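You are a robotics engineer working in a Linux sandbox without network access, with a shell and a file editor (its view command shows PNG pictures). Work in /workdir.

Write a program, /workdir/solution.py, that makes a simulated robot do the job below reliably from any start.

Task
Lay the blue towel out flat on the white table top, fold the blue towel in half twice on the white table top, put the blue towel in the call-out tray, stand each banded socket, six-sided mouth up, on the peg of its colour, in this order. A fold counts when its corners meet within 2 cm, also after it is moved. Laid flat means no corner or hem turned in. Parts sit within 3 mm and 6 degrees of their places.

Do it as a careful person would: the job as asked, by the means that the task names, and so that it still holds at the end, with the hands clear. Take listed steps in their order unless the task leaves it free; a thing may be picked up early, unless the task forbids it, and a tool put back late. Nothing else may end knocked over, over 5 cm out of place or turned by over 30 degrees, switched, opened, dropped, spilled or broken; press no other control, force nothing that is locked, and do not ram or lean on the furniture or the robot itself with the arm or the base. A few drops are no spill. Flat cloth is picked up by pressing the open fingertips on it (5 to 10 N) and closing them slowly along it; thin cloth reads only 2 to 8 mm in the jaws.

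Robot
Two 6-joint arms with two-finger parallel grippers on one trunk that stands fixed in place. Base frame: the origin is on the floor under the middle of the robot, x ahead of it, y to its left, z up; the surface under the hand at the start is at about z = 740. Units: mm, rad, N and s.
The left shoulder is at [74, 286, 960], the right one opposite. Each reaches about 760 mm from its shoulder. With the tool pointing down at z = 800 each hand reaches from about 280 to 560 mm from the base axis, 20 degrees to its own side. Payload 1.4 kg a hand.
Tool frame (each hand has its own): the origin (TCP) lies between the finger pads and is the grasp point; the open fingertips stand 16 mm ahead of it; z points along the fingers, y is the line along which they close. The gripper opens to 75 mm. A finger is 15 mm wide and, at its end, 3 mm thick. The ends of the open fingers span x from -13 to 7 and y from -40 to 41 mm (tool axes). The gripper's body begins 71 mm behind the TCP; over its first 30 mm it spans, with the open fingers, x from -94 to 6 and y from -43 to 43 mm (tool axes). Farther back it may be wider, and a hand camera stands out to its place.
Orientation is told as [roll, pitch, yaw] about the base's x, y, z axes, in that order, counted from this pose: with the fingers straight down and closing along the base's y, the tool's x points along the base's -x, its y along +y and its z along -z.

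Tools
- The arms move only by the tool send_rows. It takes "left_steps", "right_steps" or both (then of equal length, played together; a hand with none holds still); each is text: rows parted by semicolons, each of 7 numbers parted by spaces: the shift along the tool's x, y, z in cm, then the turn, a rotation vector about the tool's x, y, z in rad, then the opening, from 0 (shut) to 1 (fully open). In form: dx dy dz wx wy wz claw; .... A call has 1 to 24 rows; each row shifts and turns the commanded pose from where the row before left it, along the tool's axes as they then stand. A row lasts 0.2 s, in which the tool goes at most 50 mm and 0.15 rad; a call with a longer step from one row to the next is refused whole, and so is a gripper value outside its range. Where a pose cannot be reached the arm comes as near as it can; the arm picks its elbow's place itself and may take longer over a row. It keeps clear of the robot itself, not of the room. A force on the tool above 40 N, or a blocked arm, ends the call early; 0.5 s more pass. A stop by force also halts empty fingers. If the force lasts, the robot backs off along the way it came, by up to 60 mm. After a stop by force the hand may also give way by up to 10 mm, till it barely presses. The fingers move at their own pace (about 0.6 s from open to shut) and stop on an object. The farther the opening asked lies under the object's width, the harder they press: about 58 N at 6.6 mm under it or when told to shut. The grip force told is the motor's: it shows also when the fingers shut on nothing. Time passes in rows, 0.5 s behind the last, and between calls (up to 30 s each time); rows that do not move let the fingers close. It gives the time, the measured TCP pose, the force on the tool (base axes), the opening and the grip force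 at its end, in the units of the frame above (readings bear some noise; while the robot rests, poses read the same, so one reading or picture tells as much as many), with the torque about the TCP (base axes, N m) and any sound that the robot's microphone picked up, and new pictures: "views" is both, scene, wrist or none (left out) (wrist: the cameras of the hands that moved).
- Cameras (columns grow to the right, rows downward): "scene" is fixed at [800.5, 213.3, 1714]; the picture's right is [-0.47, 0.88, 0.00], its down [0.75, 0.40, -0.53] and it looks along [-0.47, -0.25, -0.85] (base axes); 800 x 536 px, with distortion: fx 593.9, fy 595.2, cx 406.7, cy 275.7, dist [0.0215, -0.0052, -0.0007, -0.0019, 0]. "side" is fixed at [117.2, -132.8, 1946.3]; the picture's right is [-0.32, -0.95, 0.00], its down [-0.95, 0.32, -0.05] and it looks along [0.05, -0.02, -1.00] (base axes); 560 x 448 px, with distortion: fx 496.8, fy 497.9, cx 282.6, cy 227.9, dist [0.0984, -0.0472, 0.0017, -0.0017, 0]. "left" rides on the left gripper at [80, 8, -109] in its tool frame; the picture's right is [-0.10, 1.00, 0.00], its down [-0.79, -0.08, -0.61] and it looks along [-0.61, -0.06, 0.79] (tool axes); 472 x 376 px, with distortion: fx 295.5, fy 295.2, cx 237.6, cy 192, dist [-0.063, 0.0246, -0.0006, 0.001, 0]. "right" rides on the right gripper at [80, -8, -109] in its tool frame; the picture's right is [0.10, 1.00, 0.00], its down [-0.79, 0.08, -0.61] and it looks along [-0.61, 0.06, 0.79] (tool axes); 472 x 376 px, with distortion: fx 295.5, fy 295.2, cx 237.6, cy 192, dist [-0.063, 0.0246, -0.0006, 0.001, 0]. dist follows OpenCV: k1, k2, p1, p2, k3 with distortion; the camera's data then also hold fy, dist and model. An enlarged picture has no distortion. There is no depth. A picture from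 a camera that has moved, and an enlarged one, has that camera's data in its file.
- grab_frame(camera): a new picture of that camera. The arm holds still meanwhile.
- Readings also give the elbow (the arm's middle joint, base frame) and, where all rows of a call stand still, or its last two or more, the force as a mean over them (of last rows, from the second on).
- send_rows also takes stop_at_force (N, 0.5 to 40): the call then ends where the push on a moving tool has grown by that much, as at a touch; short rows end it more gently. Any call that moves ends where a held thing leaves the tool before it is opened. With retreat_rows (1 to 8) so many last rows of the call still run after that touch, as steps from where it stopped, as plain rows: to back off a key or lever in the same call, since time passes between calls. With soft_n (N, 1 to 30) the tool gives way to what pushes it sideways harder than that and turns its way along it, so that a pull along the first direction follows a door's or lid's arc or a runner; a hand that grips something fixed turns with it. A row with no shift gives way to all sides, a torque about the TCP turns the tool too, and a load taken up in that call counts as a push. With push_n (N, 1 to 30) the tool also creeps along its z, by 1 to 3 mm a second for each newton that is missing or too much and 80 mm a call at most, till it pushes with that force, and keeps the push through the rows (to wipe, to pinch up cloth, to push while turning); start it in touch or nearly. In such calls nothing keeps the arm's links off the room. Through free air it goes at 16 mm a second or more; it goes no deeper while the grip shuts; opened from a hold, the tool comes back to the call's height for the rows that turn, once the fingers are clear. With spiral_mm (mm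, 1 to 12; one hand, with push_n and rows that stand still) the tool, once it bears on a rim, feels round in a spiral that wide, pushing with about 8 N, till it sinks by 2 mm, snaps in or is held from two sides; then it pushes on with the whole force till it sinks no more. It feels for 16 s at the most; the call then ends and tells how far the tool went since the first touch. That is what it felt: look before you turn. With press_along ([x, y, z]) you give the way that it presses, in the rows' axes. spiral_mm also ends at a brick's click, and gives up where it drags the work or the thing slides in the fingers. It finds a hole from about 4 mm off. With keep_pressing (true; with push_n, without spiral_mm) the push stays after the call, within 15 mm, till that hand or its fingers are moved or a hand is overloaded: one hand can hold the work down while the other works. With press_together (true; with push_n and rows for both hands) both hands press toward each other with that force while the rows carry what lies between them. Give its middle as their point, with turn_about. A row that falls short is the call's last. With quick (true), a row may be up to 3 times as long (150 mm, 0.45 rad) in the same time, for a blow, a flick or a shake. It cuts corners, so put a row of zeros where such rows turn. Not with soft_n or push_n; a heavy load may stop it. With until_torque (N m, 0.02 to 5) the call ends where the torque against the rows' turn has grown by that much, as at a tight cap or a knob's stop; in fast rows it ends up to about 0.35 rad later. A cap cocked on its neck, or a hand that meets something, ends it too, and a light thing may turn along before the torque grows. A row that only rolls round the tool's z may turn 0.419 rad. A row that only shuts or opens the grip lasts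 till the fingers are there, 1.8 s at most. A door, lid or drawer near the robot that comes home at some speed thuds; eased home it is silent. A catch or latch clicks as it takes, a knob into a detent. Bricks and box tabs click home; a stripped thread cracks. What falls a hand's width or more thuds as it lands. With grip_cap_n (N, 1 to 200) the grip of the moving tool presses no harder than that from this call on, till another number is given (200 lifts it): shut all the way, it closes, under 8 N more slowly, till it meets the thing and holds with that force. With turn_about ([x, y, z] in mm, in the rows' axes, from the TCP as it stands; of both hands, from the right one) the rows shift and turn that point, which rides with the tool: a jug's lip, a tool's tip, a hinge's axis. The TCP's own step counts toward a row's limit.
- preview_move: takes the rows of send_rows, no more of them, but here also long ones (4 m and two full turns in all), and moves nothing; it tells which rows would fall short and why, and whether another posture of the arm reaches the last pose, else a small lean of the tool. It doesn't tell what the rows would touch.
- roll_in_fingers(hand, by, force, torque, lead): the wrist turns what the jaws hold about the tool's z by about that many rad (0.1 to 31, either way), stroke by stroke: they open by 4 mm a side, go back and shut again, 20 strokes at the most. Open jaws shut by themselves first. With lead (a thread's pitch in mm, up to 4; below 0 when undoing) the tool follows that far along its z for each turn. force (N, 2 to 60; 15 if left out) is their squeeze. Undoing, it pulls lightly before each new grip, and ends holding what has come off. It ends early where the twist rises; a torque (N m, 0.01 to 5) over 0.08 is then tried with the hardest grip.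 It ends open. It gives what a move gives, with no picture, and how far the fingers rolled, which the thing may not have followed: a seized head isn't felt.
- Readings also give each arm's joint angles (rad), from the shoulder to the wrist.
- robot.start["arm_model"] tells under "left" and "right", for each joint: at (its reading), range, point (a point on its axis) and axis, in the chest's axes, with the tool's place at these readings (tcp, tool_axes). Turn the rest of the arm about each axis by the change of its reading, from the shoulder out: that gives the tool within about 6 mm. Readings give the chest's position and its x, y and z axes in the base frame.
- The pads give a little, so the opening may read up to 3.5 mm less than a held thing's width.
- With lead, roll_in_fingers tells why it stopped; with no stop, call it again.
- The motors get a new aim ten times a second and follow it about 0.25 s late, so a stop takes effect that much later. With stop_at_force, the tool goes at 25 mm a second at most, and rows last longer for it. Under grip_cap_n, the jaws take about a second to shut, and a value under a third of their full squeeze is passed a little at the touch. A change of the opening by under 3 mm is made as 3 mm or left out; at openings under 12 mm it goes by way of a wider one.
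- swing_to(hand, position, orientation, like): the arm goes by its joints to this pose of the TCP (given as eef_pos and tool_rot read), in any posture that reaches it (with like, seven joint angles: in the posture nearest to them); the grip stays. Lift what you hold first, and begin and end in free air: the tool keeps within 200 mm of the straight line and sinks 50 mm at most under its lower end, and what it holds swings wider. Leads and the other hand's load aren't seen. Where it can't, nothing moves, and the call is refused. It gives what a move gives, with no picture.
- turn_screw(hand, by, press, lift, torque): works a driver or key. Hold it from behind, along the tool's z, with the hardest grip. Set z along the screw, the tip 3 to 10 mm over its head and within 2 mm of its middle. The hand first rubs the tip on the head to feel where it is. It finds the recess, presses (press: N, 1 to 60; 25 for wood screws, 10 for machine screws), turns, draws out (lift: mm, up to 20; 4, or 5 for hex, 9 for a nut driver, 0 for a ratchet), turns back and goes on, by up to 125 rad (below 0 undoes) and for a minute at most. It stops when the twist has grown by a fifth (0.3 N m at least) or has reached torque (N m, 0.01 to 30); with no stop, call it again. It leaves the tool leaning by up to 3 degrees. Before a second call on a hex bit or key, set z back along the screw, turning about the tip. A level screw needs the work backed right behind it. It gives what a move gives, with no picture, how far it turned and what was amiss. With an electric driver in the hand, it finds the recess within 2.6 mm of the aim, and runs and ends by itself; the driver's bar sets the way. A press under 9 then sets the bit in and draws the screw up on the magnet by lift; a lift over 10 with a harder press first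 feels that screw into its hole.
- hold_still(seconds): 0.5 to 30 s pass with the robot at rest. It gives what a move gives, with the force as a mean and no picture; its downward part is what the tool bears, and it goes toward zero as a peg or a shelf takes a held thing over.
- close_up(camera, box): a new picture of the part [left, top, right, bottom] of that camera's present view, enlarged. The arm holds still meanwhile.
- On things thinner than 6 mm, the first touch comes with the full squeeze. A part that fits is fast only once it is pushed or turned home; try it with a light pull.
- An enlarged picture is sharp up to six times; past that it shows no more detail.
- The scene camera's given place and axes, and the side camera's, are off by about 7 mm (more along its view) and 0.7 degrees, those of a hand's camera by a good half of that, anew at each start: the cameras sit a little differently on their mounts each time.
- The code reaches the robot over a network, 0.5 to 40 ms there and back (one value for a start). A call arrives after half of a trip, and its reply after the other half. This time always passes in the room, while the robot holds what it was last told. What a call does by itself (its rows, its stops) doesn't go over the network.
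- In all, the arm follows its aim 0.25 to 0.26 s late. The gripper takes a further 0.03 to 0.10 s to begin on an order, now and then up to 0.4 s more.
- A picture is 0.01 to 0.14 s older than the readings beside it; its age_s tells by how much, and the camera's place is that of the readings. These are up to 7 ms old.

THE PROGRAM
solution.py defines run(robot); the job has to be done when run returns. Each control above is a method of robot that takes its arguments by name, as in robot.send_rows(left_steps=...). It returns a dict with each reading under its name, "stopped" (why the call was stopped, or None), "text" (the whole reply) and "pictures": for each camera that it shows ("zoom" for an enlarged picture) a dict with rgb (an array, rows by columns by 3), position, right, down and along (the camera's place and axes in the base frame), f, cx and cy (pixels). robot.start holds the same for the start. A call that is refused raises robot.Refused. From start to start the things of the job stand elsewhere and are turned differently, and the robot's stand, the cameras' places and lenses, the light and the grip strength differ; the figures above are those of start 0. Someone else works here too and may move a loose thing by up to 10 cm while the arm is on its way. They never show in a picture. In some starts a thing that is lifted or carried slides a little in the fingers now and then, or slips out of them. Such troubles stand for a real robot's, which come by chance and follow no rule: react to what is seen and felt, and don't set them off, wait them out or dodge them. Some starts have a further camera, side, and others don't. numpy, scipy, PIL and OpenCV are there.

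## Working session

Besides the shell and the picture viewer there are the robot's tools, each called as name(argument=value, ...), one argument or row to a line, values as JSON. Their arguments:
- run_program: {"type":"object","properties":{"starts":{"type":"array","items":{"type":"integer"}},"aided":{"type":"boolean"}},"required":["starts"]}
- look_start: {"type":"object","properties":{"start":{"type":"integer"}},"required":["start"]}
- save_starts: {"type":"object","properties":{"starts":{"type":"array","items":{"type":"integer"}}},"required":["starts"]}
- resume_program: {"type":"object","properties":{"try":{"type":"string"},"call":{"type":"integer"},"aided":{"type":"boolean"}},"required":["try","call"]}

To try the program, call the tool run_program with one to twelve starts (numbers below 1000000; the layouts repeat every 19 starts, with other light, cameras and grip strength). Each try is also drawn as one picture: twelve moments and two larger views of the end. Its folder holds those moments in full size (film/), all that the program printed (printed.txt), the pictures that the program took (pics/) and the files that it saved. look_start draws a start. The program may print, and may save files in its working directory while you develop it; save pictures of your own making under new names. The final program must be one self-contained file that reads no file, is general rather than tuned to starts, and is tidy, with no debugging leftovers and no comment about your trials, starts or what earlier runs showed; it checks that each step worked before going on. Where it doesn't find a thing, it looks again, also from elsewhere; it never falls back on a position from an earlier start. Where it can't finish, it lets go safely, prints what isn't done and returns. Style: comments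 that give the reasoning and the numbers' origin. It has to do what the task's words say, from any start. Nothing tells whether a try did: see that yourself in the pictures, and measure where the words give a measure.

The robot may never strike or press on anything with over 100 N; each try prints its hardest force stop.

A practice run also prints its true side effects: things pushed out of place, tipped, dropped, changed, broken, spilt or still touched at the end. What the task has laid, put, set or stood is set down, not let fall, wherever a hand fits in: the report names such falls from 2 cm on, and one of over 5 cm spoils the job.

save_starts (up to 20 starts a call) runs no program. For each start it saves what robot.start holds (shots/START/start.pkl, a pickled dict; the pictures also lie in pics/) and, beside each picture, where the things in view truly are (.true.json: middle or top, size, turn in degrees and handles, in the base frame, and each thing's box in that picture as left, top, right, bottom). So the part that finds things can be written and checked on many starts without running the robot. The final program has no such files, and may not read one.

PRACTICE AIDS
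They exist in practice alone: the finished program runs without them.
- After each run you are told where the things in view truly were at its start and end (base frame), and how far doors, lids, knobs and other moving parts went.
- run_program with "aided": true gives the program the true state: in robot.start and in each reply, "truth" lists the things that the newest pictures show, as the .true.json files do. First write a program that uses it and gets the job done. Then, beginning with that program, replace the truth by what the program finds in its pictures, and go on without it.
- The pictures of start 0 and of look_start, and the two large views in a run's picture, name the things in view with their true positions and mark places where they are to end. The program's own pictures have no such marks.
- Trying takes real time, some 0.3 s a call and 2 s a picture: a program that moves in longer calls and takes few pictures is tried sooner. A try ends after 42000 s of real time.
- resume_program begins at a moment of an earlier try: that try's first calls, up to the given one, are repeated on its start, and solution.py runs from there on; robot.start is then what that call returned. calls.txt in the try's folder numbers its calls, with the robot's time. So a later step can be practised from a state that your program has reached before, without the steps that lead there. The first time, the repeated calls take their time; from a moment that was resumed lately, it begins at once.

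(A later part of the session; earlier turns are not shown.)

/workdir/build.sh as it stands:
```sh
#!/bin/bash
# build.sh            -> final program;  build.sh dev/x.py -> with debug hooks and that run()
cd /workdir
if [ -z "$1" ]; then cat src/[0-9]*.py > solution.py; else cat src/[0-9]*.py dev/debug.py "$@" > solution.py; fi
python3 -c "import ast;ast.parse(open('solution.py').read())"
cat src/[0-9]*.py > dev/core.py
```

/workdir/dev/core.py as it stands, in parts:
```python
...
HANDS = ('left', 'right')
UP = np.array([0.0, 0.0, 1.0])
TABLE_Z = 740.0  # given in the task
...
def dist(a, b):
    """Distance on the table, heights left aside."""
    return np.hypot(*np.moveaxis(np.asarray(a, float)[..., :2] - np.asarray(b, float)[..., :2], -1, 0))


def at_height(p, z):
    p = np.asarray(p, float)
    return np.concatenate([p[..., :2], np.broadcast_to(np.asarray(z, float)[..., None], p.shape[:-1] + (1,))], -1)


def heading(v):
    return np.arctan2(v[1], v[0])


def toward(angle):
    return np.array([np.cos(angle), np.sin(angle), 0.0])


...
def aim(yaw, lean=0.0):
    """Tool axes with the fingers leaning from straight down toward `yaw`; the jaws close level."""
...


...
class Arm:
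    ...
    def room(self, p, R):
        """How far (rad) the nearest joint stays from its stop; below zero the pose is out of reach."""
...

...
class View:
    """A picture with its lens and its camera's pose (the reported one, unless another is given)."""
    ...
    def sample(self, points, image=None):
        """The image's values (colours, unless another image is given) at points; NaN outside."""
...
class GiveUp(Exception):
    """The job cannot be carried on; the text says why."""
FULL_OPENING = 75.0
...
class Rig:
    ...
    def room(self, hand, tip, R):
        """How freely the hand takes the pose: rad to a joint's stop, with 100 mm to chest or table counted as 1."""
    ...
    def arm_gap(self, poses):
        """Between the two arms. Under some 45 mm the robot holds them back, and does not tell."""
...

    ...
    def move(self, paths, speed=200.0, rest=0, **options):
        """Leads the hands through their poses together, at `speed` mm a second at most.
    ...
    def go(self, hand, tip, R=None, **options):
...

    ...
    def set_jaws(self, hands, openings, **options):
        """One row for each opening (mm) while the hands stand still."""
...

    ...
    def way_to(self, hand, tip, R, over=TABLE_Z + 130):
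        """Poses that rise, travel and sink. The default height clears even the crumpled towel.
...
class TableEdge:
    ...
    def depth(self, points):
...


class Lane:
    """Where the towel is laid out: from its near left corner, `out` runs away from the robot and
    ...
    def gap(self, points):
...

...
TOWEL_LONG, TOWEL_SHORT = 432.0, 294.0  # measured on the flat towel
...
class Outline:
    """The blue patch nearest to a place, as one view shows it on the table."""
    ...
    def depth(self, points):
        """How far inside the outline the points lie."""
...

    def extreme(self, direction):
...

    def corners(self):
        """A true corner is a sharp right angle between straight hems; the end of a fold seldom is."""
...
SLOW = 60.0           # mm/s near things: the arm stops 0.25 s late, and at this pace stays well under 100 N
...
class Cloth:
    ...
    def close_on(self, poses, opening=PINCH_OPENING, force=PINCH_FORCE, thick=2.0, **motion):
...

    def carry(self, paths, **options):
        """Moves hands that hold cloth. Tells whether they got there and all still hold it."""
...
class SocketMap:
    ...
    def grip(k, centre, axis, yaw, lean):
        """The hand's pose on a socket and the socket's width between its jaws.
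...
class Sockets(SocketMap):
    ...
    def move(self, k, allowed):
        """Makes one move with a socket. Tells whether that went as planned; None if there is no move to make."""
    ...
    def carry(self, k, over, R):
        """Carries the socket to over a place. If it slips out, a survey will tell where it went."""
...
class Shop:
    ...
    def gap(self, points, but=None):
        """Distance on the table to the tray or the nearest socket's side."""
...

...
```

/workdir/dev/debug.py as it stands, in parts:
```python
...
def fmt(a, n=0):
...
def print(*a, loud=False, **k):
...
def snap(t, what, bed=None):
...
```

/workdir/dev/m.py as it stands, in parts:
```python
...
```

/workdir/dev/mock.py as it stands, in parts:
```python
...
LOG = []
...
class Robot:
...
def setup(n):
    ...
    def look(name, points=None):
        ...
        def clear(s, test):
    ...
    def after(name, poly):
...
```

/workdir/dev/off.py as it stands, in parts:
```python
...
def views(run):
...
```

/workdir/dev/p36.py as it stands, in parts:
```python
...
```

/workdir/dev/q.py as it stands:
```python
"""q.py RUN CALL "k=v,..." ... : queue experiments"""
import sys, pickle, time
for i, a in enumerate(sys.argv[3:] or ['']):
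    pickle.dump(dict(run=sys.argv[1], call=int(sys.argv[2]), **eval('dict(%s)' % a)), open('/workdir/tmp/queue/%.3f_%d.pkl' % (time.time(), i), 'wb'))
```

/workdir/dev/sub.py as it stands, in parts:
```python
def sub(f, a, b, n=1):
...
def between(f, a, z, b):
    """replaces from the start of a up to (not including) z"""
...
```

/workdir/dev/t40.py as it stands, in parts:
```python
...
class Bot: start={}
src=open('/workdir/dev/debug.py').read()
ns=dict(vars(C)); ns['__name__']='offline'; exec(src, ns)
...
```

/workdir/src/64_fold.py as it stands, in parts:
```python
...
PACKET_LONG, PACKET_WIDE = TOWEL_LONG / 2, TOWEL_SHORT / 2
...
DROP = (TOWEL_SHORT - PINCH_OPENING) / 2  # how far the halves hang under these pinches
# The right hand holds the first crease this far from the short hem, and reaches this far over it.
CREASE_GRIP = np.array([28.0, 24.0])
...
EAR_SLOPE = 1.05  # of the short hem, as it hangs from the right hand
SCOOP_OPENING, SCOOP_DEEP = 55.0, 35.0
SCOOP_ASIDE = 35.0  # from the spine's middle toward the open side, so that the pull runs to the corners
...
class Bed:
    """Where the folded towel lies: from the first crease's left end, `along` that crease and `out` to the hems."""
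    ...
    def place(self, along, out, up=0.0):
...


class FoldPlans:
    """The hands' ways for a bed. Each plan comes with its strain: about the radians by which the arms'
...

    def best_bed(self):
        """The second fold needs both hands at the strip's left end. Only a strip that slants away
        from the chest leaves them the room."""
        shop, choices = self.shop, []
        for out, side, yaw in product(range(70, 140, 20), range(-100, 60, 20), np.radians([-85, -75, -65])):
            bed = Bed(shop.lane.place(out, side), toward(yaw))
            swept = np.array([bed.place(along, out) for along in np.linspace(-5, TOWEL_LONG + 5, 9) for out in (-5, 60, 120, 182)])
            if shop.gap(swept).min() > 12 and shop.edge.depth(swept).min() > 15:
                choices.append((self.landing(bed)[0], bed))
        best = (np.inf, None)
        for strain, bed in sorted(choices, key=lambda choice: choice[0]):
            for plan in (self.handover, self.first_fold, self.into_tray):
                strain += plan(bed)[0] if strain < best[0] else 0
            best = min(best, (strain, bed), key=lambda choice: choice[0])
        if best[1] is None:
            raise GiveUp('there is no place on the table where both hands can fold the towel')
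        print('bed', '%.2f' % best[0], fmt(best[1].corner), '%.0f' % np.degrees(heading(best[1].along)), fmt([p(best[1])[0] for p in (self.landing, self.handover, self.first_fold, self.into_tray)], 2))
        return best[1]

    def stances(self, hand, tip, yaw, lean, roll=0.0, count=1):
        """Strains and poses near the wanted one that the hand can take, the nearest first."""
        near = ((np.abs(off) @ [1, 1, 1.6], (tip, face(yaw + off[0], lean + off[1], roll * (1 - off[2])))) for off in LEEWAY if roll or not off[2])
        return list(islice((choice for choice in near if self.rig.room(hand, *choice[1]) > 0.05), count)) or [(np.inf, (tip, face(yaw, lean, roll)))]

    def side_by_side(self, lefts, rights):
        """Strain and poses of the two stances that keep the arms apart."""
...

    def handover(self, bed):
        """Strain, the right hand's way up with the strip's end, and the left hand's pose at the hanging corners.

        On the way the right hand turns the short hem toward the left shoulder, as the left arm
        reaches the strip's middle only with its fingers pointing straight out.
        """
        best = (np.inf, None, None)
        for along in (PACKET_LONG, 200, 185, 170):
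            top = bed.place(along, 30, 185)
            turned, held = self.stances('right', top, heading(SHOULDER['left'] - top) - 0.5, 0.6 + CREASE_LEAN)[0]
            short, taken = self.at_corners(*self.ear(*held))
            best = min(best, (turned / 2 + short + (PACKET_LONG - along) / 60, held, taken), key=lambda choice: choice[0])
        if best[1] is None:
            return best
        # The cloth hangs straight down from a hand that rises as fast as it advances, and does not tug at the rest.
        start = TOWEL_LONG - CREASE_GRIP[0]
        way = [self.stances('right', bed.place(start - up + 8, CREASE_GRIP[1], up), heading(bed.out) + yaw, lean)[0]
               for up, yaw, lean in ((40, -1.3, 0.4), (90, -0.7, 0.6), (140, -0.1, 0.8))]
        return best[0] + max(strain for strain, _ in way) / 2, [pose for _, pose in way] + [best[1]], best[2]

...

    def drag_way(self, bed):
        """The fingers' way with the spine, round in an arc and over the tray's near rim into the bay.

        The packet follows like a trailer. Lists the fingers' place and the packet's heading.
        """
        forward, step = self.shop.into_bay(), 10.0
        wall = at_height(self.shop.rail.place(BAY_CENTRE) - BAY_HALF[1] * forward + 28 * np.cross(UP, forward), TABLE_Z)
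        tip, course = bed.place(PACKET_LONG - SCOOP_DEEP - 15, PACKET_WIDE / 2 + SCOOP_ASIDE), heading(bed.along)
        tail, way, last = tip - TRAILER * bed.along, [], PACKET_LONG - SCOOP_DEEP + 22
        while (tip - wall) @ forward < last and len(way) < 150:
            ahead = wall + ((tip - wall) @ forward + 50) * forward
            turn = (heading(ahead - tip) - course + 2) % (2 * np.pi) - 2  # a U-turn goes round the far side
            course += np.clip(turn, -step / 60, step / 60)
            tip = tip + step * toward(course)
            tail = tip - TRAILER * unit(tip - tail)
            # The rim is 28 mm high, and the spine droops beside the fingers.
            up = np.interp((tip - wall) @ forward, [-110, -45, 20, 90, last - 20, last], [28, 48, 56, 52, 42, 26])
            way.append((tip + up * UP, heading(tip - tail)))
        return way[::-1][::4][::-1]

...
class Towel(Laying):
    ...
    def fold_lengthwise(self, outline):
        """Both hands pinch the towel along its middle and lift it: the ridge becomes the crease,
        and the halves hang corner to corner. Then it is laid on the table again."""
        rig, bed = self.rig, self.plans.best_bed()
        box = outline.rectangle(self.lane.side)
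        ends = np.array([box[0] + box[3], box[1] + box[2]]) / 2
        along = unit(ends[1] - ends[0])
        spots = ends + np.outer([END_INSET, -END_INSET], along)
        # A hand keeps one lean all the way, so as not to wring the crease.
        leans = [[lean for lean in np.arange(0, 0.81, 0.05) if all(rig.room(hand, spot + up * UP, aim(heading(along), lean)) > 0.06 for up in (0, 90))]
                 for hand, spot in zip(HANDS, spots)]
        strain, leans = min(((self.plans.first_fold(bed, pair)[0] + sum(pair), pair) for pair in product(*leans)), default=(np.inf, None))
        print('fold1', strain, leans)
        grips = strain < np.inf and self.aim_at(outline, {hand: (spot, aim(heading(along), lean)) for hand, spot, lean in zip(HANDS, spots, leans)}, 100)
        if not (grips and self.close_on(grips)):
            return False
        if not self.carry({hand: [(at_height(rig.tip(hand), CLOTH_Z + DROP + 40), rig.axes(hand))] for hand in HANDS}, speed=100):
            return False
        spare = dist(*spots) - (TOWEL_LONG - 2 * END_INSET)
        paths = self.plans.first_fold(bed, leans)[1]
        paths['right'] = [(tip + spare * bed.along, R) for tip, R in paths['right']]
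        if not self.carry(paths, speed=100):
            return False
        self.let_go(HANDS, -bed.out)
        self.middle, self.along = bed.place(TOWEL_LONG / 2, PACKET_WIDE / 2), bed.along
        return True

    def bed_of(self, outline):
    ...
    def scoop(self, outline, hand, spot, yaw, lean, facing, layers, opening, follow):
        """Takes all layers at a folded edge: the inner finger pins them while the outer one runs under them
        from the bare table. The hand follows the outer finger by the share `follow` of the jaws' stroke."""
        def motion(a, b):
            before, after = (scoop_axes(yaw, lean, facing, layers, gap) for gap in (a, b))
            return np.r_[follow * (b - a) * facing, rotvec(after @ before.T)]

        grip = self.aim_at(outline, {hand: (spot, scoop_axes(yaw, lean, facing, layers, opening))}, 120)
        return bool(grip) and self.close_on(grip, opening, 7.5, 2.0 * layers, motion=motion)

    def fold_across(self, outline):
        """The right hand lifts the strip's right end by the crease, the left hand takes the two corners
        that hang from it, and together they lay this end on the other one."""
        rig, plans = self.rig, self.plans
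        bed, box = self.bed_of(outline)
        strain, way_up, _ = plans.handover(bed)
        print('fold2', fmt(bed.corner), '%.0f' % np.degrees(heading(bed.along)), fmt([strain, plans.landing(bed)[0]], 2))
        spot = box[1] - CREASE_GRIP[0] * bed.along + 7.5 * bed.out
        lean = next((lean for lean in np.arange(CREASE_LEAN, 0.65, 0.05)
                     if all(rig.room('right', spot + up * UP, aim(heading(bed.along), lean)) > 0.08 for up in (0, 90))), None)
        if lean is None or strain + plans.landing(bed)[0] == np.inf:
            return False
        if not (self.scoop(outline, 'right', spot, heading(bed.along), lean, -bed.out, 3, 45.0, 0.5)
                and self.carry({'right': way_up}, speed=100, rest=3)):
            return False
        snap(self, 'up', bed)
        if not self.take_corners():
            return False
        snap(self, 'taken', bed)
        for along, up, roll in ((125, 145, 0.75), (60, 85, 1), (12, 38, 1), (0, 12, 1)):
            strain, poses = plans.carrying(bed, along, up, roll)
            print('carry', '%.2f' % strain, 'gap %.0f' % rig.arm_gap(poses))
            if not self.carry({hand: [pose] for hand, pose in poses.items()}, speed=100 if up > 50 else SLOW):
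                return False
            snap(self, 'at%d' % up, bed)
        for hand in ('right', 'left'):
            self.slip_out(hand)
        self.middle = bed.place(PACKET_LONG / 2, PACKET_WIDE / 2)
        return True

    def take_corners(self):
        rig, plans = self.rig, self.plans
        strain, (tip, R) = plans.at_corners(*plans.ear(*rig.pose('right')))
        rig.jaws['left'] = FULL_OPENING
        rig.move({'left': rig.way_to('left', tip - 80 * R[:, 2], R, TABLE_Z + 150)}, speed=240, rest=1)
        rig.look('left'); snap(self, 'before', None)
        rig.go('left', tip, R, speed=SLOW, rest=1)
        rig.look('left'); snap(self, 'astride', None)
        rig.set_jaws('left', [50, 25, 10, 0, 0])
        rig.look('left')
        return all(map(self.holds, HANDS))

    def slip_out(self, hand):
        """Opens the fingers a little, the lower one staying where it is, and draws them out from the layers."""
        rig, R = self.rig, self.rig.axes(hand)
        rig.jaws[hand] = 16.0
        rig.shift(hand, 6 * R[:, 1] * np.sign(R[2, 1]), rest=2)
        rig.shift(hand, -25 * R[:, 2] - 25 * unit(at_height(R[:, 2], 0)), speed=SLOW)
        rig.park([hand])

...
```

```bash
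cd /workdir; cp src/64_fold.py dev/old2_64_fold.py; cat > /tmp/e.py <<'E'
import sys; sys.path.insert(0, '/workdir/dev')
from sub import *
f = '/workdir/src/64_fold.py'
between(f, "# The right hand holds the first crease this far", "SCOOP_OPENING, SCOOP_DEEP", '''# For the second fold, the right hand holds the first crease this far from the short hem, and reaches this far over it.
CREASE_GRIP = np.array([58.0, 24.0])
CORNER_GRIP = np.array([28.0, 22.0])  # the left hand holds the corners this far from the short and the long hems
ASKEW = {'left': -0.1, 'right': 0.3}  # of the fingers on the cloth, to keep the hands apart
HANG = TOWEL_LONG - CORNER_GRIP[0] - 6  # under the left fingers; the bend at them takes up 6 mm
''')
between(f, "    def best_bed(self):", "    def stances(", '''    def best_bed(self, length, *plans):
        """The bed on which the plans strain least. Both hands have to work at its left end, and only
        one that slants away from the chest leaves them the room."""
        shop, choices = self.shop, []
        for out, side, yaw in product(range(70, 150, 20), range(-100, 100, 20), np.radians([-85, -70, -55])):
            bed = Bed(shop.lane.place(out, side), toward(yaw))
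            swept = np.array([bed.place(along, out) for along in np.linspace(-45, length + 5, 9) for out in (-5, 60, 120, 175)])
            if shop.gap(swept).min() > 10 and shop.edge.depth(swept).min() > 10:
                choices.append((plans[0](bed)[0], bed))
        best = (np.inf, None)
        for strain, bed in sorted(choices, key=lambda choice: choice[0]):
            for plan in plans[1:]:
                strain += plan(bed)[0] if strain < best[0] else 0
            best = min(best, (strain, bed), key=lambda choice: choice[0])
        if best[1] is None:
            raise GiveUp('there is no place on the table where both hands can fold the towel')
        print('bed', '%.2f' % best[0], fmt(best[1].corner), '%.0f' % np.degrees(heading(best[1].along)), fmt([p(best[1])[0] for p in plans], 2))
        return best[1]

''')
between(f, "    def handover(self, bed):", "    def drag_way(", '''    def at_end(self, bed, left, right, leans=(0.85, 0.9), roll=1.0):
        """Strain and poses with the fingers over and under the strip's end: the left ones come in
        across the short hem, the right ones across the crease. Their places are given on the bed."""
        return self.side_by_side(
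            self.stances('left', bed.place(*left), heading(bed.along) + ASKEW['left'], leans[0], -np.pi / 2, 25),
            self.stances('right', bed.place(*right), heading(bed.out) + ASKEW['right'], leans[1], -roll * np.pi / 2, 25))

    def carrying(self, bed, along, up, lean=0.85, slope=0.0):
        """The same with the end held level, the left fingers `along` and `up`. From there the cloth falls by `slope`."""
        lead = CREASE_GRIP[0] - CORNER_GRIP[0]
        return self.at_end(bed, (along, PACKET_WIDE - CORNER_GRIP[1], up),
                           (along + lead * np.cos(slope), CREASE_GRIP[1], up + 6 - lead * np.sin(slope)), (lean, 0.9 + slope / 4), 1 - slope / 4)

    def ramp(self, bed, along=-15.0):
        """The right hand holds the crease up so that the short hem slopes down to its corners, and the left one is about to slip under it."""
        return self.at_end(bed, (along, 108, 20), (CREASE_GRIP[0] + 3, 45, 62), roll=0.8)

    def landing(self, bed):
        return self.carrying(bed, CORNER_GRIP[0], 12)

    def trailing_out(self, bed):
        """Strain and poses that let the strip's hanging end down and draw it out, as far as the second crease.

        The gentle slope at the touch turns both layers backward.
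        """
        steps = [self.carrying(bed, along, up, lean, 0.8)
                 for along, up, lean in ((-50, HANG + 50, 1.2), (-50, HANG + 14, 1.2), (20, HANG - 30, 1.2), (110, HANG - 105, 1.3), (205, 212, 1.35))]
        return max(strain for strain, _ in steps) / 2, [poses for _, poses in steps]

''')
sub(f, "rig, bed = self.rig, self.plans.best_bed()", "rig, plans = self.rig, self.plans\n        bed = plans.best_bed(TOWEL_LONG, plans.ramp, plans.first_fold)")
between(f, "    def fold_across(self, outline):", "    def slip_out(", '''    def fold_across(self, outline):
        """Both hands take the strip's left end and lift the strip. They lay its other end down where
        this one was, draw out half of the length and come back, so that end meets end."""
        rig, plans = self.rig, self.plans
        bed = plans.best_bed(PACKET_LONG + 20, plans.landing, plans.trailing_out, plans.into_tray)
        if not self.take_end(outline):
            return False
        snap(self, 'taken')
        first = self.bed_of(outline)[0]
        way = [plans.carrying(first, *step)[1] for step in ((45, 70, 0.95, 0.3), (60, 200, 1.1, 0.8), (60, HANG + 50, 1.2, 0.8))] + plans.trailing_out(bed)[1]
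        for k, poses in enumerate(way):
            if not self.carry({hand: [pose] for hand, pose in poses.items()}, speed=150):
                return False
            snap(self, 'way%d' % k, bed)
        for step in ((150, 145, 1.1, 0.5), (90, 90, 0.95, 0.3), (45, 50), (28, 12)):
            strain, poses = plans.carrying(bed, *step)
            print('carry', '%.2f' % strain, 'gap %.0f' % rig.arm_gap(poses))
            if not self.carry({hand: [pose] for hand, pose in poses.items()}, speed=100 if step[1] > 50 else SLOW):
                return False
            snap(self, 'at%d' % step[1], bed)
            if step[1] == 50:
                rig.look('left'); rig.look('right')
        for hand in ('right', 'left'):
            self.slip_out(hand)
        self.middle, self.along = bed.place(PACKET_LONG / 2, PACKET_WIDE / 2), bed.along
        return True

    def take_end(self, outline):
        """Fingers cannot get under a hem that lies on the table. So the right hand scoops up the crease and
        raises it; the left one then slips under the sloping hem, whose layers still lie as they were."""
        rig, plans = self.rig, self.plans
        bed, box = self.bed_of(outline)
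        spot, yaw = bed.place(CREASE_GRIP[0], 7.5), heading(-bed.along)
        lean = next((lean for lean in np.arange(ASKEW['right'], -0.3, -0.05)
                     if all(rig.room('right', spot + up * UP, aim(yaw, lean)) > 0.08 for up in (0, 90))), None)
        print('fold2', fmt(bed.corner), '%.0f' % np.degrees(heading(bed.along)), lean, plans.ramp(bed)[0])
        if lean is None or plans.ramp(bed)[0] == np.inf or not self.scoop(outline, 'right', spot, yaw, lean, -bed.out, 3, 45.0, 0.5):
            return False
        snap(self, 'scooped', bed)
        bed = Bed(bed.corner + self.correction, bed.along)
        tip, R = (poses := plans.ramp(bed)[1])['left']
        if not self.carry({'right': [poses['right']]}, speed=100, rest=1):
            return False
        rig.jaws['left'] = 40.0
        rig.move({'left': rig.way_to('left', tip - 70 * R[:, 2], R)}, speed=240)
        snap(self, 'ramp', bed); rig.look('left'); rig.look('right')
        lower = -20 * R[:, 1] * np.sign(R[2, 1])  # from the middle of the jaws to the lower fingertip
        rig.go('left', bed.place(-15, 108, 8) - lower, R, speed=SLOW)
        rig.go('left', bed.place(24, 108, 7) - lower, R, speed=SLOW)
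        snap(self, 'under', bed); rig.look('left'); rig.look('right')
        out = (rig.tip('right') - bed.corner) @ bed.out + np.sqrt((PACKET_WIDE - CREASE_GRIP[1] - CORNER_GRIP[1]) ** 2 - 45 ** 2)
        rig.go('left', bed.place(24, out, 7) - lower, R, speed=SLOW)
        snap(self, 'aside', bed); rig.look('left'); rig.look('right')
        rig.set_jaws('left', [25, 12, 0, 0])
        rig.look('left'); rig.look('right')
        return all(map(self.holds, HANDS))

''')
sub(f, """        return bool(grip) and self.close_on(grip, opening, 7.5""", """        self.correction = grip and at_height(grip[hand][0] - spot, 0)
        return bool(grip) and self.close_on(grip, opening, 7.5""")
E
cat dev/sub.py; python3 /tmp/e.py && cat > dev/t54.py <<'E'
from mock import *
for n in map(int, sys.argv[1:]):
    robot, rig, shop = setup(n); shop.lane = Lane(shop.rail, shop.edge, []); shop.sockets = {k: p for k, p in shop.sockets.items() if shop.lane.gap(p) > 65}
    P = FoldPlans(shop)
    for args in ((TOWEL_LONG, P.ramp, P.first_fold), (PACKET_LONG + 20, P.landing, P.trailing_out, P.into_tray)):
        t0 = time.time(); LOG.clear()
        try: bed = P.best_bed(*args)
        except GiveUp as e: print(n, e); continue
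        print(n, LOG[-1], '%.0fs' % (time.time() - t0), 'gaps', [round(rig.arm_gap(p)) for p in ([P.ramp(bed, a)[1] for a in (-15, 30)] if len(args) == 3 else P.trailing_out(bed)[1] + [P.landing(bed)[1]])])
E
./build.sh dev/p36.py; cd dev; (python3 t54.py 0 7 > /tmp/a.txt 2>&1 &); python3 t54.py 5 11; sleep 5; cat /tmp/a.txt
```

```text
def sub(f, a, b, n=1):
    f = '/workdir/src/' + f if '/' not in f else f
    s = open(f).read(); assert s.count(a) >= 1, (f, a[:60]); open(f, 'w').write(s.replace(a, b, n))
def between(f, a, z, b):
    """replaces from the start of a up to (not including) z"""
    f = '/workdir/src/' + f if '/' not in f else f
    s = open(f).read(); i = s.index(a); j = s.index(z, i + 1) if z else len(s); open(f, 'w').write(s[:i] + b + s[j:])
5 bed 0.58 [265,-210,740] -70 [0.2,0.38] 6s gaps [94, 75]
5 bed 2.94 [285,-250,740] -55 [0.8,0.47,1.66] 28s gaps [107, 107, 101, 94, 82, 75]
11 bed 0.00 [275,100,740] -85 [0.0,0.0] 6s gaps [101, 80]
11 bed 1.75 [295,100,740] -70 [0.1,0.12,1.52] 48s gaps [79, 106, 107, 114, 117, 73]
0 bed 0.37 [316,-169,740] -85 [0.0,0.37] 2s gaps [101, 80]
0 bed 1.63 [316,-169,740] -85 [0.35,0.36,0.91] 10s gaps [114, 107, 114, 120, 69, 78]
7 bed 0.18 [267,-167,740] -55 [0.0,0.18] 3s gaps [101, 83]
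7 bed 1.92 [287,-169,740] -85 [0.6,0.25,1.08] 23s gaps [107, 107, 107, 114, 77, 83]
```

```bash
cd /workdir/dev && python3 q.py 065_start7 150 "done=0,last=2,loud=True"; ls ../tmp/queue | grep -v done
```

```text
1798863333.406_0.pkl
```

resume_program(
  try="065_start7",
  call=150,
  aided=true,
)

```text
start 7: the program ran to its end; ended at 435 s after 67 calls; force stops 0; side effects: none; picture: runs/091_start7/film.png
truly, at the start (base frame, mm): blue towel middle [397.0, -260.0, 768.0], its own corners [[517.0, -193.0, 741.0], [432.0, -250.0, 741.0], [251.0, -316.0, 741.0], [350.0, -186.0, 741.0]], 20% lying open; white table top top [304.0, -474.0, 740.0], turned 45.0 degrees; call-out tray top [678.0, -70.0, 744.0], turned -135.0 degrees; red banded socket middle [430.0, 8.0, 755.0], turned -157.0 degrees; blue banded socket middle [424.0, -40.0, 755.0], turned -175.0 degrees; green banded socket middle [297.0, -60.0, 755.0], turned 97.0 degrees; yellow banded socket middle [515.0, 65.0, 755.0], turned 95.0 degrees; purple banded socket middle [566.0, 163.0, 755.0], turned -68.0 degrees; orange banded socket middle [576.0, 218.0, 755.0], turned 37.0 degrees; white banded socket middle [487.0, 116.0, 755.0], turned -174.0 degrees; black banded socket middle [262.0, -85.0, 755.0], turned -33.0 degrees; pink banded socket middle [656.0, 210.0, 755.0], turned -67.0 degrees
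truly, at the end (base frame, mm): blue towel middle [293.0, -472.0, 749.0], its own corners [[433.0, -352.0, 741.0], [422.0, -348.0, 749.0], [262.0, -455.0, 750.0], [242.0, -449.0, 758.0]], 27% lying open; white table top top [304.0, -474.0, 740.0], turned 45.0 degrees; call-out tray top [678.0, -70.0, 744.0], turned -135.0 degrees; red banded socket middle [430.0, 8.0, 755.0], turned -157.0 degrees; blue banded socket middle [424.0, -40.0, 755.0], turned -175.0 degrees; green banded socket middle [297.0, -60.0, 755.0], turned 97.0 degrees; yellow banded socket middle [515.0, 65.0, 755.0], turned 95.0 degrees; purple banded socket middle [566.0, 163.0, 755.0], turned -68.0 degrees; orange banded socket middle [576.0, 218.0, 755.0], turned 37.0 degrees; white banded socket middle [487.0, 116.0, 755.0], turned -174.0 degrees; black banded socket middle [262.0, -85.0, 755.0], turned -33.0 degrees; pink banded socket middle [656.0, 210.0, 755.0], turned -67.0 degrees; folded orange t-shirt middle [-190.0, -785.0, 769.0], turned -134.0 degrees; folded orange t-shirt middle [-174.0, -793.0, 749.0], turned -136.0 degrees
EXP {'run': '065_start7', 'call': 150, 'done': 0, 'last': 2, 'loud': True}
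STEP 0 True
RES state1 t355 #175 open 0.51 d01 6 d23 4 d03 436 d12 435 d02 440 d13 431
ok True
SNAP scooped 187 [[435,141,1],[430,144,3],[1,155,2],[5,154,1]] r[59,31,29] o2.3 gap 509
SNAP ramp 190 [[435,138,1],[430,142,3],[0,151,2],[5,150,1]] l[-64,112,70] o40.0 r[61,47,63] o2.3 gap 143
SNAP under 196 [[435,138,1],[430,142,3],[4,148,2],[9,148,1]] l[38,107,22] o40.0 r[61,47,62] o2.3 gap 60
SNAP aside 201 [[435,138,1],[430,142,3],[11,167,1],[14,163,1]] l[37,136,23] o40.0 r[60,47,63] o2.3 gap 80
STEP 1 False
RES state1 t435 #216 open 0.27 d01 14 d23 22 d03 215 d12 192 d02 200 d13 207
SNAP end1 217 [[261,23,1],[252,16,9],[251,-176,10],[234,-190,18]]  gap 640
ok False
```

```bash
cd /workdir/runs/091_start7; sed -n '/fold2/,/STEP 1/p' log.txt | cut -c1-170 | tail -28; ls v*.png | tail -22 | tr '\n' ' '; cd ../../dev; python3 m.py /tmp/o.png 4 470 ../runs/091_start7/v{190,191,192,196,197,198,201,202,203,205,206}_*.png
```

```text
  #177 t381 r24 r [288,-351,895] F[3,-1,0] o75.1 g0 
  #178 t383 r9 r [320,-230,872] F[2,1,0] o75.1 g0 
as_seen [1.473,0.526,0.002,-0.013] 94 0.99
  #181 t386 r4 r [312,-191,786] F[0,1,2] o44.9 g0 
  #182 t387 r3 r [308,-191,757] F[1,-1,2] o44.9 g0 
  #183 t388 r1 r [308,-191,752] F[0,-1,2] o44.9 g0 
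  #184 t390 r8 r [308,-191,745] F[-1,-1,10] o44.9 g0 
  #185 t392 r10 r [331,-178,745] F[-3,-2,8] o2.6 g8 
  #186 t393 r2 r [327,-180,769] F[1,0,-3] o2.3 g7 
SNAP scooped 187 [[435,141,1],[430,144,3],[1,155,2],[5,154,1]] r[59,31,29] o2.3 gap 509
  #188 t395 r7 r [343,-172,803] F[1,0,2] o2.3 g7 
  #189 t400 r21 l [326,-32,810] F[-1,-1,3] o40.0 g0 
SNAP ramp 190 [[435,138,1],[430,142,3],[0,151,2],[5,150,1]] l[-64,112,70] o40.0 r[61,47,63] o2.3 gap 143
  #194 t403 r7 l [357,-86,765] F[0,0,-2] o40.0 g0 
  #195 t405 r4 l [380,-119,762] F[-3,2,0] o40.0 g0 
SNAP under 196 [[435,138,1],[430,142,3],[4,148,2],[9,148,1]] l[38,107,22] o40.0 r[61,47,62] o2.3 gap 60
  #200 t407 r3 l [403,-102,763] F[-2,2,1] o40.0 g0 
SNAP aside 201 [[435,138,1],[430,142,3],[11,167,1],[14,163,1]] l[37,136,23] o40.0 r[60,47,63] o2.3 gap 80
  #205 t410 r4 l [403,-102,762] F[0,0,2] o0.0 g41 
  #209 t416 r24 l [54,558,945] F[0,-4,-2] o75.1 g0 
  #210 t424 r24 r [343,-383,879] F[5,-1,0] o2.3 g7 
  #211 t427 r9 r [215,-573,758] F[-1,3,3] o2.3 g7 
  #212 t428 r2 r [214,-573,757] F[0,0,1] o48.1 g0 
  #213 t429 r3 r [214,-572,804] F[2,-2,-2] o48.1 g0 
  #214 t435 r24 r [52,-562,952] F[-1,-1,-1] o75.1 g0 
survey at 216 2
     towel [[436,-351,741],[425,-347,749],[265,-455,750],[245,-449,758]] 0.27 top 786.0 apart ['22', '215']
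STEP 1 False
v152_side.png v156_left.png v159_right.png v174_scene.png v175_side.png v176_scene.png v180_right.png v187_scene.png v190_scene.png v192_left.png v193_right.png v196_scene.png v198_left.png v199_right.png v201_scene.png v203_left.png v204_right.png v207_left.png v208_right.png v215_scene.png v216_side.png v217_scene.png Traceback (most recent call last):
  File "/workdir/dev/m.py", line 6, in <module>
    ims = [(f, Image.open(f).convert('RGB')) for f in sys.argv[4:]]
               ~~~~~~~~~~^^^
    fp = builtins.open(filename, "rb")
FileNotFoundError: [Errno 2] No such file or directory: '../runs/091_start7/v191_*.png'
```

View /tmp/o.png

```text
The path /tmp/o.png does not exist. Please provide a valid path.
```

```bash
cd /workdir/dev; python3 m.py /tmp/o.png 4 470 ../runs/091_start7/v{187,190,192,193,196,198,199,201,203,204,207,208}_*.png
```

```text
(no output)
```

View /tmp/o.png

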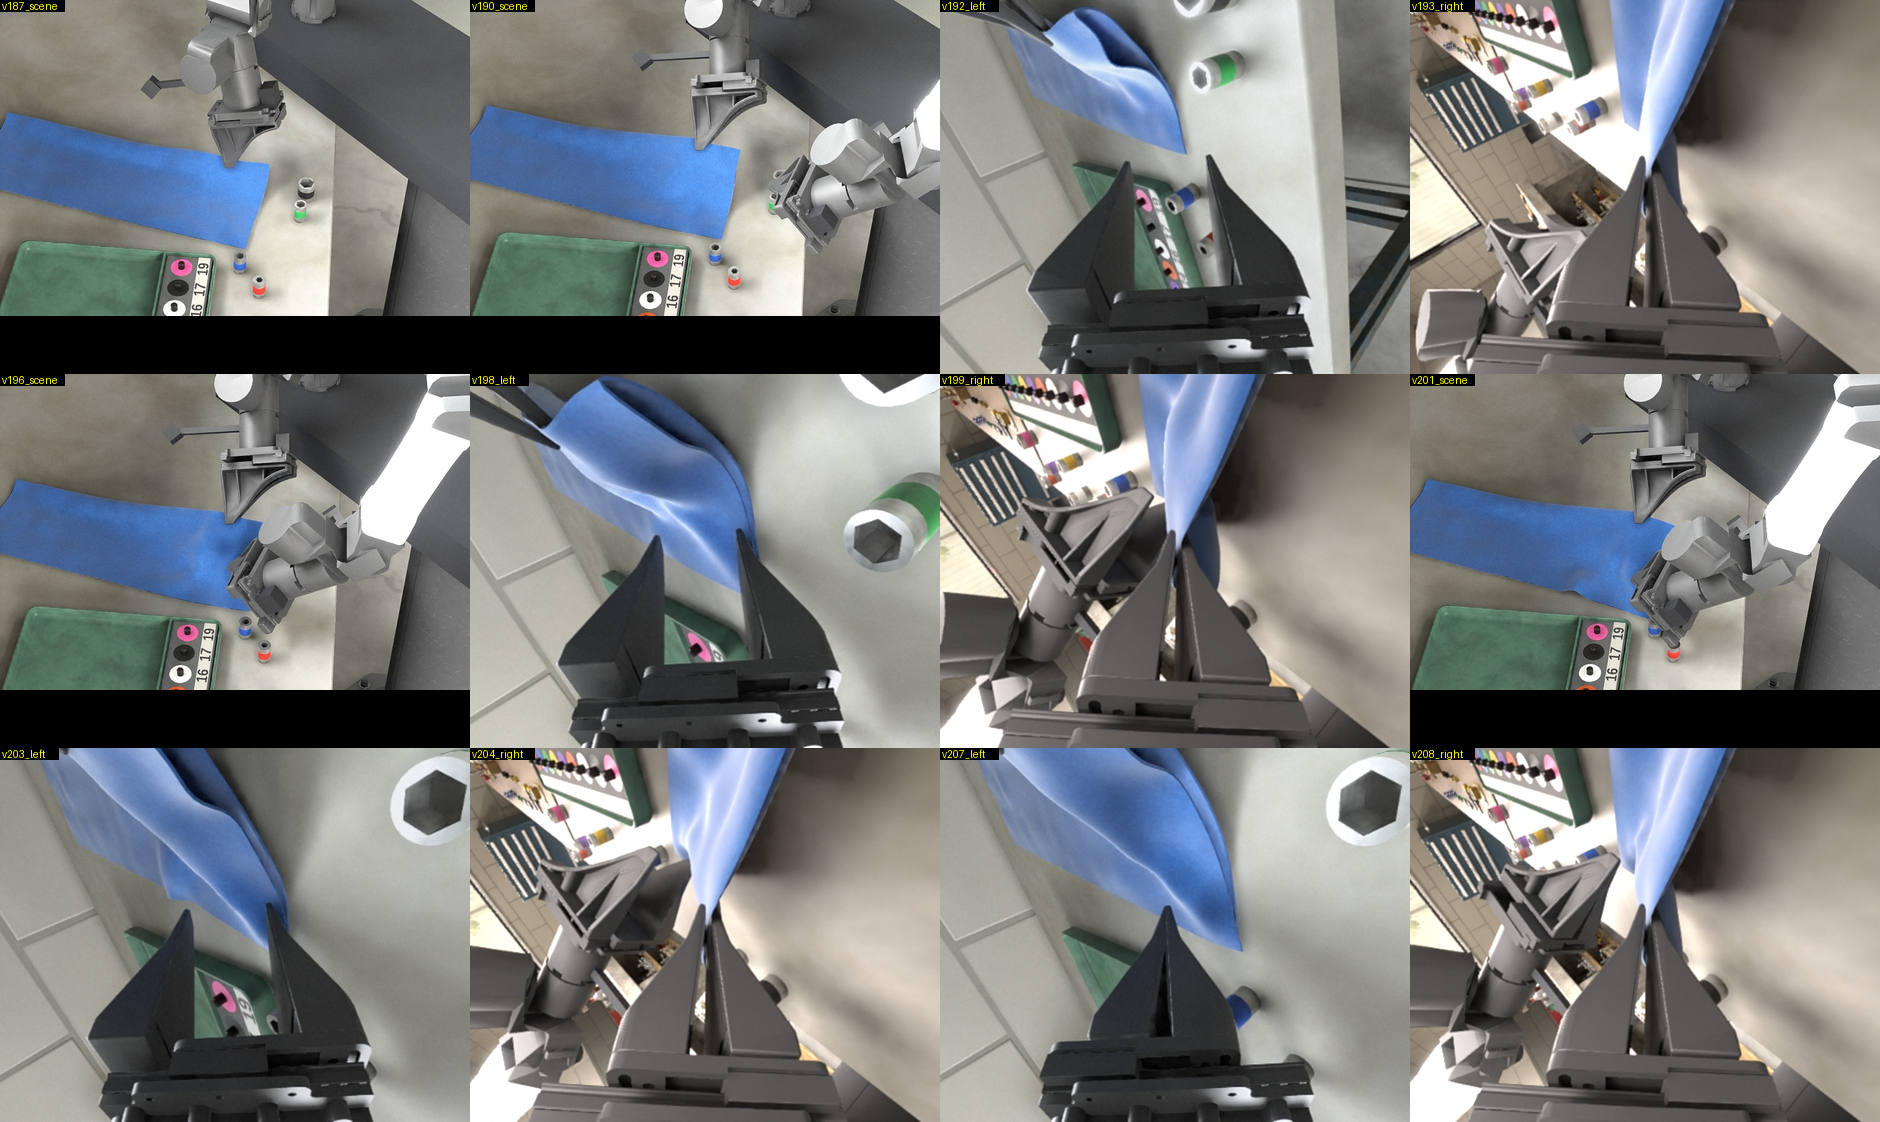

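```bash
cd /workdir/dev; grep "^fold2" ../runs/091_start7/log.txt; cat off.py | head -30; cat > t59.py <<'E'
from off import *
import pickle
V = {v['n']: v for v in pickle.load(open('/workdir/runs/091_start7/views.pkl', 'rb'))}
import re
l = [x for x in open('/workdir/runs/091_start7/log.txt') if x.startswith('fold2')][0].split()
bed = Bed(eval(l[1]), toward(np.radians(float(l[2])))); A = np.array([bed.along, bed.out, UP])
v = V[192]; rgb = cv2.imread('/workdir/runs/091_start7/v192_left.png')[..., ::-1]
view = View(dict(v['pic'], rgb=rgb), v['p'], v['R'])
P = bed.corner + 3 * bed.along + np.arange(0, 170, .5)[None, :, None] * bed.out + np.arange(110, -5, -.5)[:, None, None] * UP
im = np.nan_to_num(view.sample(P)).astype(np.uint8)
im = cv2.resize(im, None, fx=2, fy=2)
for o in range(0, 170, 20): cv2.line(im, (o * 4, 0), (o * 4, 460), (255, 255, 0), 1)
for z in range(0, 110, 20): cv2.line(im, (0, (110 - z) * 4), (680, (110 - z) * 4), (255, 255, 0), 1)
cv2.imwrite('/tmp/o.png', im[..., ::-1])
for h in HANDS: print(h, fmt(A @ (v['poses'][h][0] - bed.corner)), fmt(A @ v['poses'][h][1], 2))
E
python3 t59.py
```

```text
fold2 [269,-149,740] -56 0.3 0.0
import sys, pickle, glob, json
sys.path.insert(0, '/workdir/dev')
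from core import *
np.set_printoptions(suppress=True, linewidth=200, precision=1)
def fmt(a, n=0):
    a = np.round(np.asarray(a, float), n)
    return str((a.astype(int) if n == 0 else a).tolist()).replace(' ', '')
def views(run):
    out = {}
    for d in pickle.load(open('/workdir/runs/%s/views.pkl' % run, 'rb')):
        pic = dict(d['pic']); im = cv2.imread('/workdir/runs/%s/v%03d_%s.png' % (run, d['n'], d['name']))
        if im is None: continue
        pic['rgb'] = im[..., ::-1].copy()
        v = View(pic, d['p'], d['R']); v.d = d; v.name = d['name']; v.n = d['n']; out[d['n']] = v
    return out
def start(n): return pickle.load(open('/workdir/shots/%d/start.pkl' % n, 'rb'))
def save(name, rgb): cv2.imwrite('/workdir/tmp/' + name, np.clip(np.nan_to_num(rgb), 0, 255).astype(np.uint8)[..., ::-1])
left [-65,113,70] [[-0.09,-0.66,0.75],[-1.0,0.06,-0.07],[0.01,-0.75,-0.66]]
right [61,48,63] [[0.97,-0.12,-0.23],[0.1,-0.66,0.75],[-0.24,-0.75,-0.62]]
```

View /tmp/o.png

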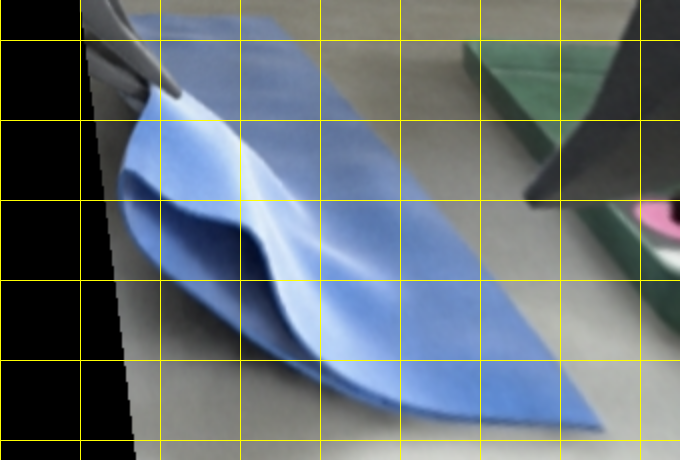

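```bash
cd /workdir; cat > /tmp/e.py <<'E'
import sys; sys.path.insert(0, '/workdir/dev')
from sub import *
f = '/workdir/src/64_fold.py'
sub(f, "def best_bed(self, length, *plans):", "def best_bed(self, span, *plans):")
sub(f, "np.linspace(-45, length + 5, 9)", "np.linspace(*span, 9)")
sub(f, "plans.best_bed(TOWEL_LONG, plans", "plans.best_bed((-65, TOWEL_LONG + 5), plans")
sub(f, "plans.best_bed(PACKET_LONG + 20, plans", "plans.best_bed((-45, PACKET_LONG + 25), plans")
sub(f, "def at_end(self, bed, left, right, leans=(0.85, 0.9), roll=1.0):", "def at_end(self, bed, left, right, leans=(0.85, 0.9), roll=1.0, turn=0.0):")
sub(f, "heading(bed.along) + ASKEW['left'], leans[0]", "heading(bed.along) + ASKEW['left'] + turn, leans[0]")
between(f, "    def ramp(self, bed", "    def landing(", '''    def ramp(self, bed):
        """The right hand holds the crease up, so that only the last 30 mm of the short hem lie on the table.
        Strain, and the poses before the left one slips under it, and with that one at the corners."""
        right = (CREASE_GRIP[0] + 3, 55, 88)
        steps = [self.at_end(bed, left, right, roll=0.8, turn=turn) for left, turn in (((-5, 90, 20), -0.3), ((38, 116, 20), 0))]
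        return max(strain for strain, _ in steps), [poses for _, poses in steps]

''')
between(f, "        bed = Bed(bed.corner + self.correction", "    def slip_out(", '''        before, after = plans.ramp(bed)[1]
        if not self.carry({'right': [before['right']]}, speed=100):
            return False
        tip, R = before['left']
        rig.jaws['left'] = FULL_OPENING
        rig.move({'left': rig.way_to('left', tip - 70 * R[:, 2], R)}, speed=240, rest=1)
        expected = bed.place(5, PACKET_WIDE - 10)
        near = Outline(rig.look('left'), expected, 90, self.shop.rail.covers, least_area=1200)
        corner = near.extreme(0.6 * bed.out - bed.along) if near.found else None
        snap(self, 'ramp', bed); print('corner', fmt([(corner - bed.corner) @ w for w in (bed.along, bed.out)]), loud=True)
        if corner is None or dist(corner, expected) > 35:
            return False
        rig.jaws['left'] = opening = 36.0
        for along, out, R in ((-18, -48, R), (CORNER_GRIP[0], -48, R), (CORNER_GRIP[0], -CORNER_GRIP[1], after['left'][1])):
            lower = at_height(corner + along * bed.along + out * bed.out, TABLE_Z + 5)  # the lower fingertip
            rig.go('left', lower + opening / 2 * R[:, 1] * np.sign(R[2, 1]), R, speed=SLOW)
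            snap(self, 'under', bed); rig.look('left')
        rig.set_jaws('left', [24, 12, 0, 0])
        rig.look('left'); rig.look('right')
        return all(map(self.holds, HANDS))

''')
sub(f, """        self.correction = grip and at_height(grip[hand][0] - spot, 0)
""", "")
sub('/workdir/dev/t54.py', "(TOWEL_LONG, P.ramp, P.first_fold), (PACKET_LONG + 20,", "((-65, TOWEL_LONG + 5), P.ramp, P.first_fold), ((-45, PACKET_LONG + 25),")
sub('/workdir/dev/t54.py', "[P.ramp(bed, a)[1] for a in (-15, 30)]", "P.ramp(bed)[1]")
E
python3 /tmp/e.py; ./build.sh dev/p36.py; cd dev; sed -i 's/for args in (\(.*\)):$/for args in (\1)[:int(__import__("os").environ.get("K", 2))]:/' t54.py; K=1 python3 t54.py 0 7 5 11;  python3 q.py 065_start7 150 "done=0,last=2,loud=True"
```

```text
0 bed 0.43 [279,-193,740] -85 [0.1,0.33] 2s gaps [114, 73]
7 bed 0.23 [263,-207,740] -55 [0.0,0.23] 6s gaps [114, 75]
5 bed 0.43 [285,-190,740] -85 [0.1,0.33] 7s gaps [114, 73]
11 bed 0.00 [275,100,740] -85 [0.0,0.0] 10s gaps [118, 75]
```

resume_program(
  try="065_start7",
  call=150,
  aided=true,
)

```text
start 7: the program ran to its end; ended at 444 s after 68 calls; force stops 0; side effects: none; picture: runs/092_start7/film.png
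truly, at the start (base frame, mm): blue towel middle [397.0, -260.0, 768.0], its own corners [[517.0, -193.0, 741.0], [432.0, -250.0, 741.0], [251.0, -316.0, 741.0], [350.0, -186.0, 741.0]], 20% lying open; white table top top [304.0, -474.0, 740.0], turned 45.0 degrees; call-out tray top [678.0, -70.0, 744.0], turned -135.0 degrees; red banded socket middle [430.0, 8.0, 755.0], turned -157.0 degrees; blue banded socket middle [424.0, -40.0, 755.0], turned -175.0 degrees; green banded socket middle [297.0, -60.0, 755.0], turned 97.0 degrees; yellow banded socket middle [515.0, 65.0, 755.0], turned 95.0 degrees; purple banded socket middle [566.0, 163.0, 755.0], turned -68.0 degrees; orange banded socket middle [576.0, 218.0, 755.0], turned 37.0 degrees; white banded socket middle [487.0, 116.0, 755.0], turned -174.0 degrees; black banded socket middle [262.0, -85.0, 755.0], turned -33.0 degrees; pink banded socket middle [656.0, 210.0, 755.0], turned -67.0 degrees
truly, at the end (base frame, mm): blue towel middle [296.0, -453.0, 753.0], its own corners [[452.0, -317.0, 742.0], [442.0, -320.0, 756.0], [296.0, -495.0, 741.0], [293.0, -489.0, 741.0]], 26% lying open; white table top top [304.0, -474.0, 740.0], turned 45.0 degrees; call-out tray top [678.0, -70.0, 744.0], turned -135.0 degrees; red banded socket middle [430.0, 8.0, 755.0], turned -157.0 degrees; blue banded socket middle [424.0, -40.0, 755.0], turned -175.0 degrees; green banded socket middle [297.0, -59.0, 755.0], turned 97.0 degrees; yellow banded socket middle [515.0, 65.0, 755.0], turned 95.0 degrees; purple banded socket middle [566.0, 163.0, 755.0], turned -68.0 degrees; orange banded socket middle [576.0, 218.0, 755.0], turned 37.0 degrees; white banded socket middle [487.0, 116.0, 755.0], turned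 -174.0 degrees; black banded socket middle [262.0, -85.0, 755.0], turned -33.0 degrees; pink banded socket middle [656.0, 210.0, 755.0], turned -67.0 degrees; folded orange t-shirt middle [-190.0, -785.0, 769.0], turned -134.0 degrees; folded orange t-shirt middle [-174.0, -793.0, 749.0], turned -136.0 degrees
EXP {'run': '065_start7', 'call': 150, 'done': 0, 'last': 2, 'loud': True}
STEP 0 True
RES state1 t358 #175 open 0.51 d01 8 d23 5 d03 437 d12 436 d02 442 d13 432
ok True
SNAP scooped 187 [[436,143,1],[430,148,3],[1,150,2],[4,148,1]] r[58,29,30] o2.0 gap 542
SNAP ramp 192 [[429,135,1],[424,141,3],[-8,132,2],[-4,132,1]] l[-53,112,66] o75.1 r[60,56,88] o2.0 gap 146
corner [-1,130]
SNAP under 194 [[429,135,1],[424,141,3],[-8,132,2],[-4,132,1]] l[-8,75,20] o36.0 r[61,56,88] o2.0 gap 107
SNAP under 198 [[429,135,1],[423,141,3],[3,121,1],[9,120,1]] l[36,78,17] o36.0 r[61,56,88] o2.0 gap 79
SNAP under 202 [[429,135,1],[423,141,3],[9,135,1],[14,133,1]] l[38,105,18] o36.0 r[60,56,88] o2.0 gap 69
STEP 1 False
RES state1 t443 #217 open 0.26 d01 17 d23 7 d03 234 d12 228 d02 237 d13 226
SNAP end1 218 [[212,87,2],[209,77,16],[269,-143,1],[262,-142,1]]  gap 640
ok False
```

```bash
cd /workdir/dev; ls ../runs/092_start7/v*left.png | tail -6 | tr '\n' ' '; python3 m.py /tmp/o.png 3 470 $(ls ../runs/092_start7/v*left.png | tail -5) ../runs/092_start7/v192_scene.png
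```

```text
../runs/092_start7/v156_left.png ../runs/092_start7/v191_left.png ../runs/092_start7/v196_left.png ../runs/092_start7/v200_left.png ../runs/092_start7/v204_left.png ../runs/092_start7/v207_left.png 
```

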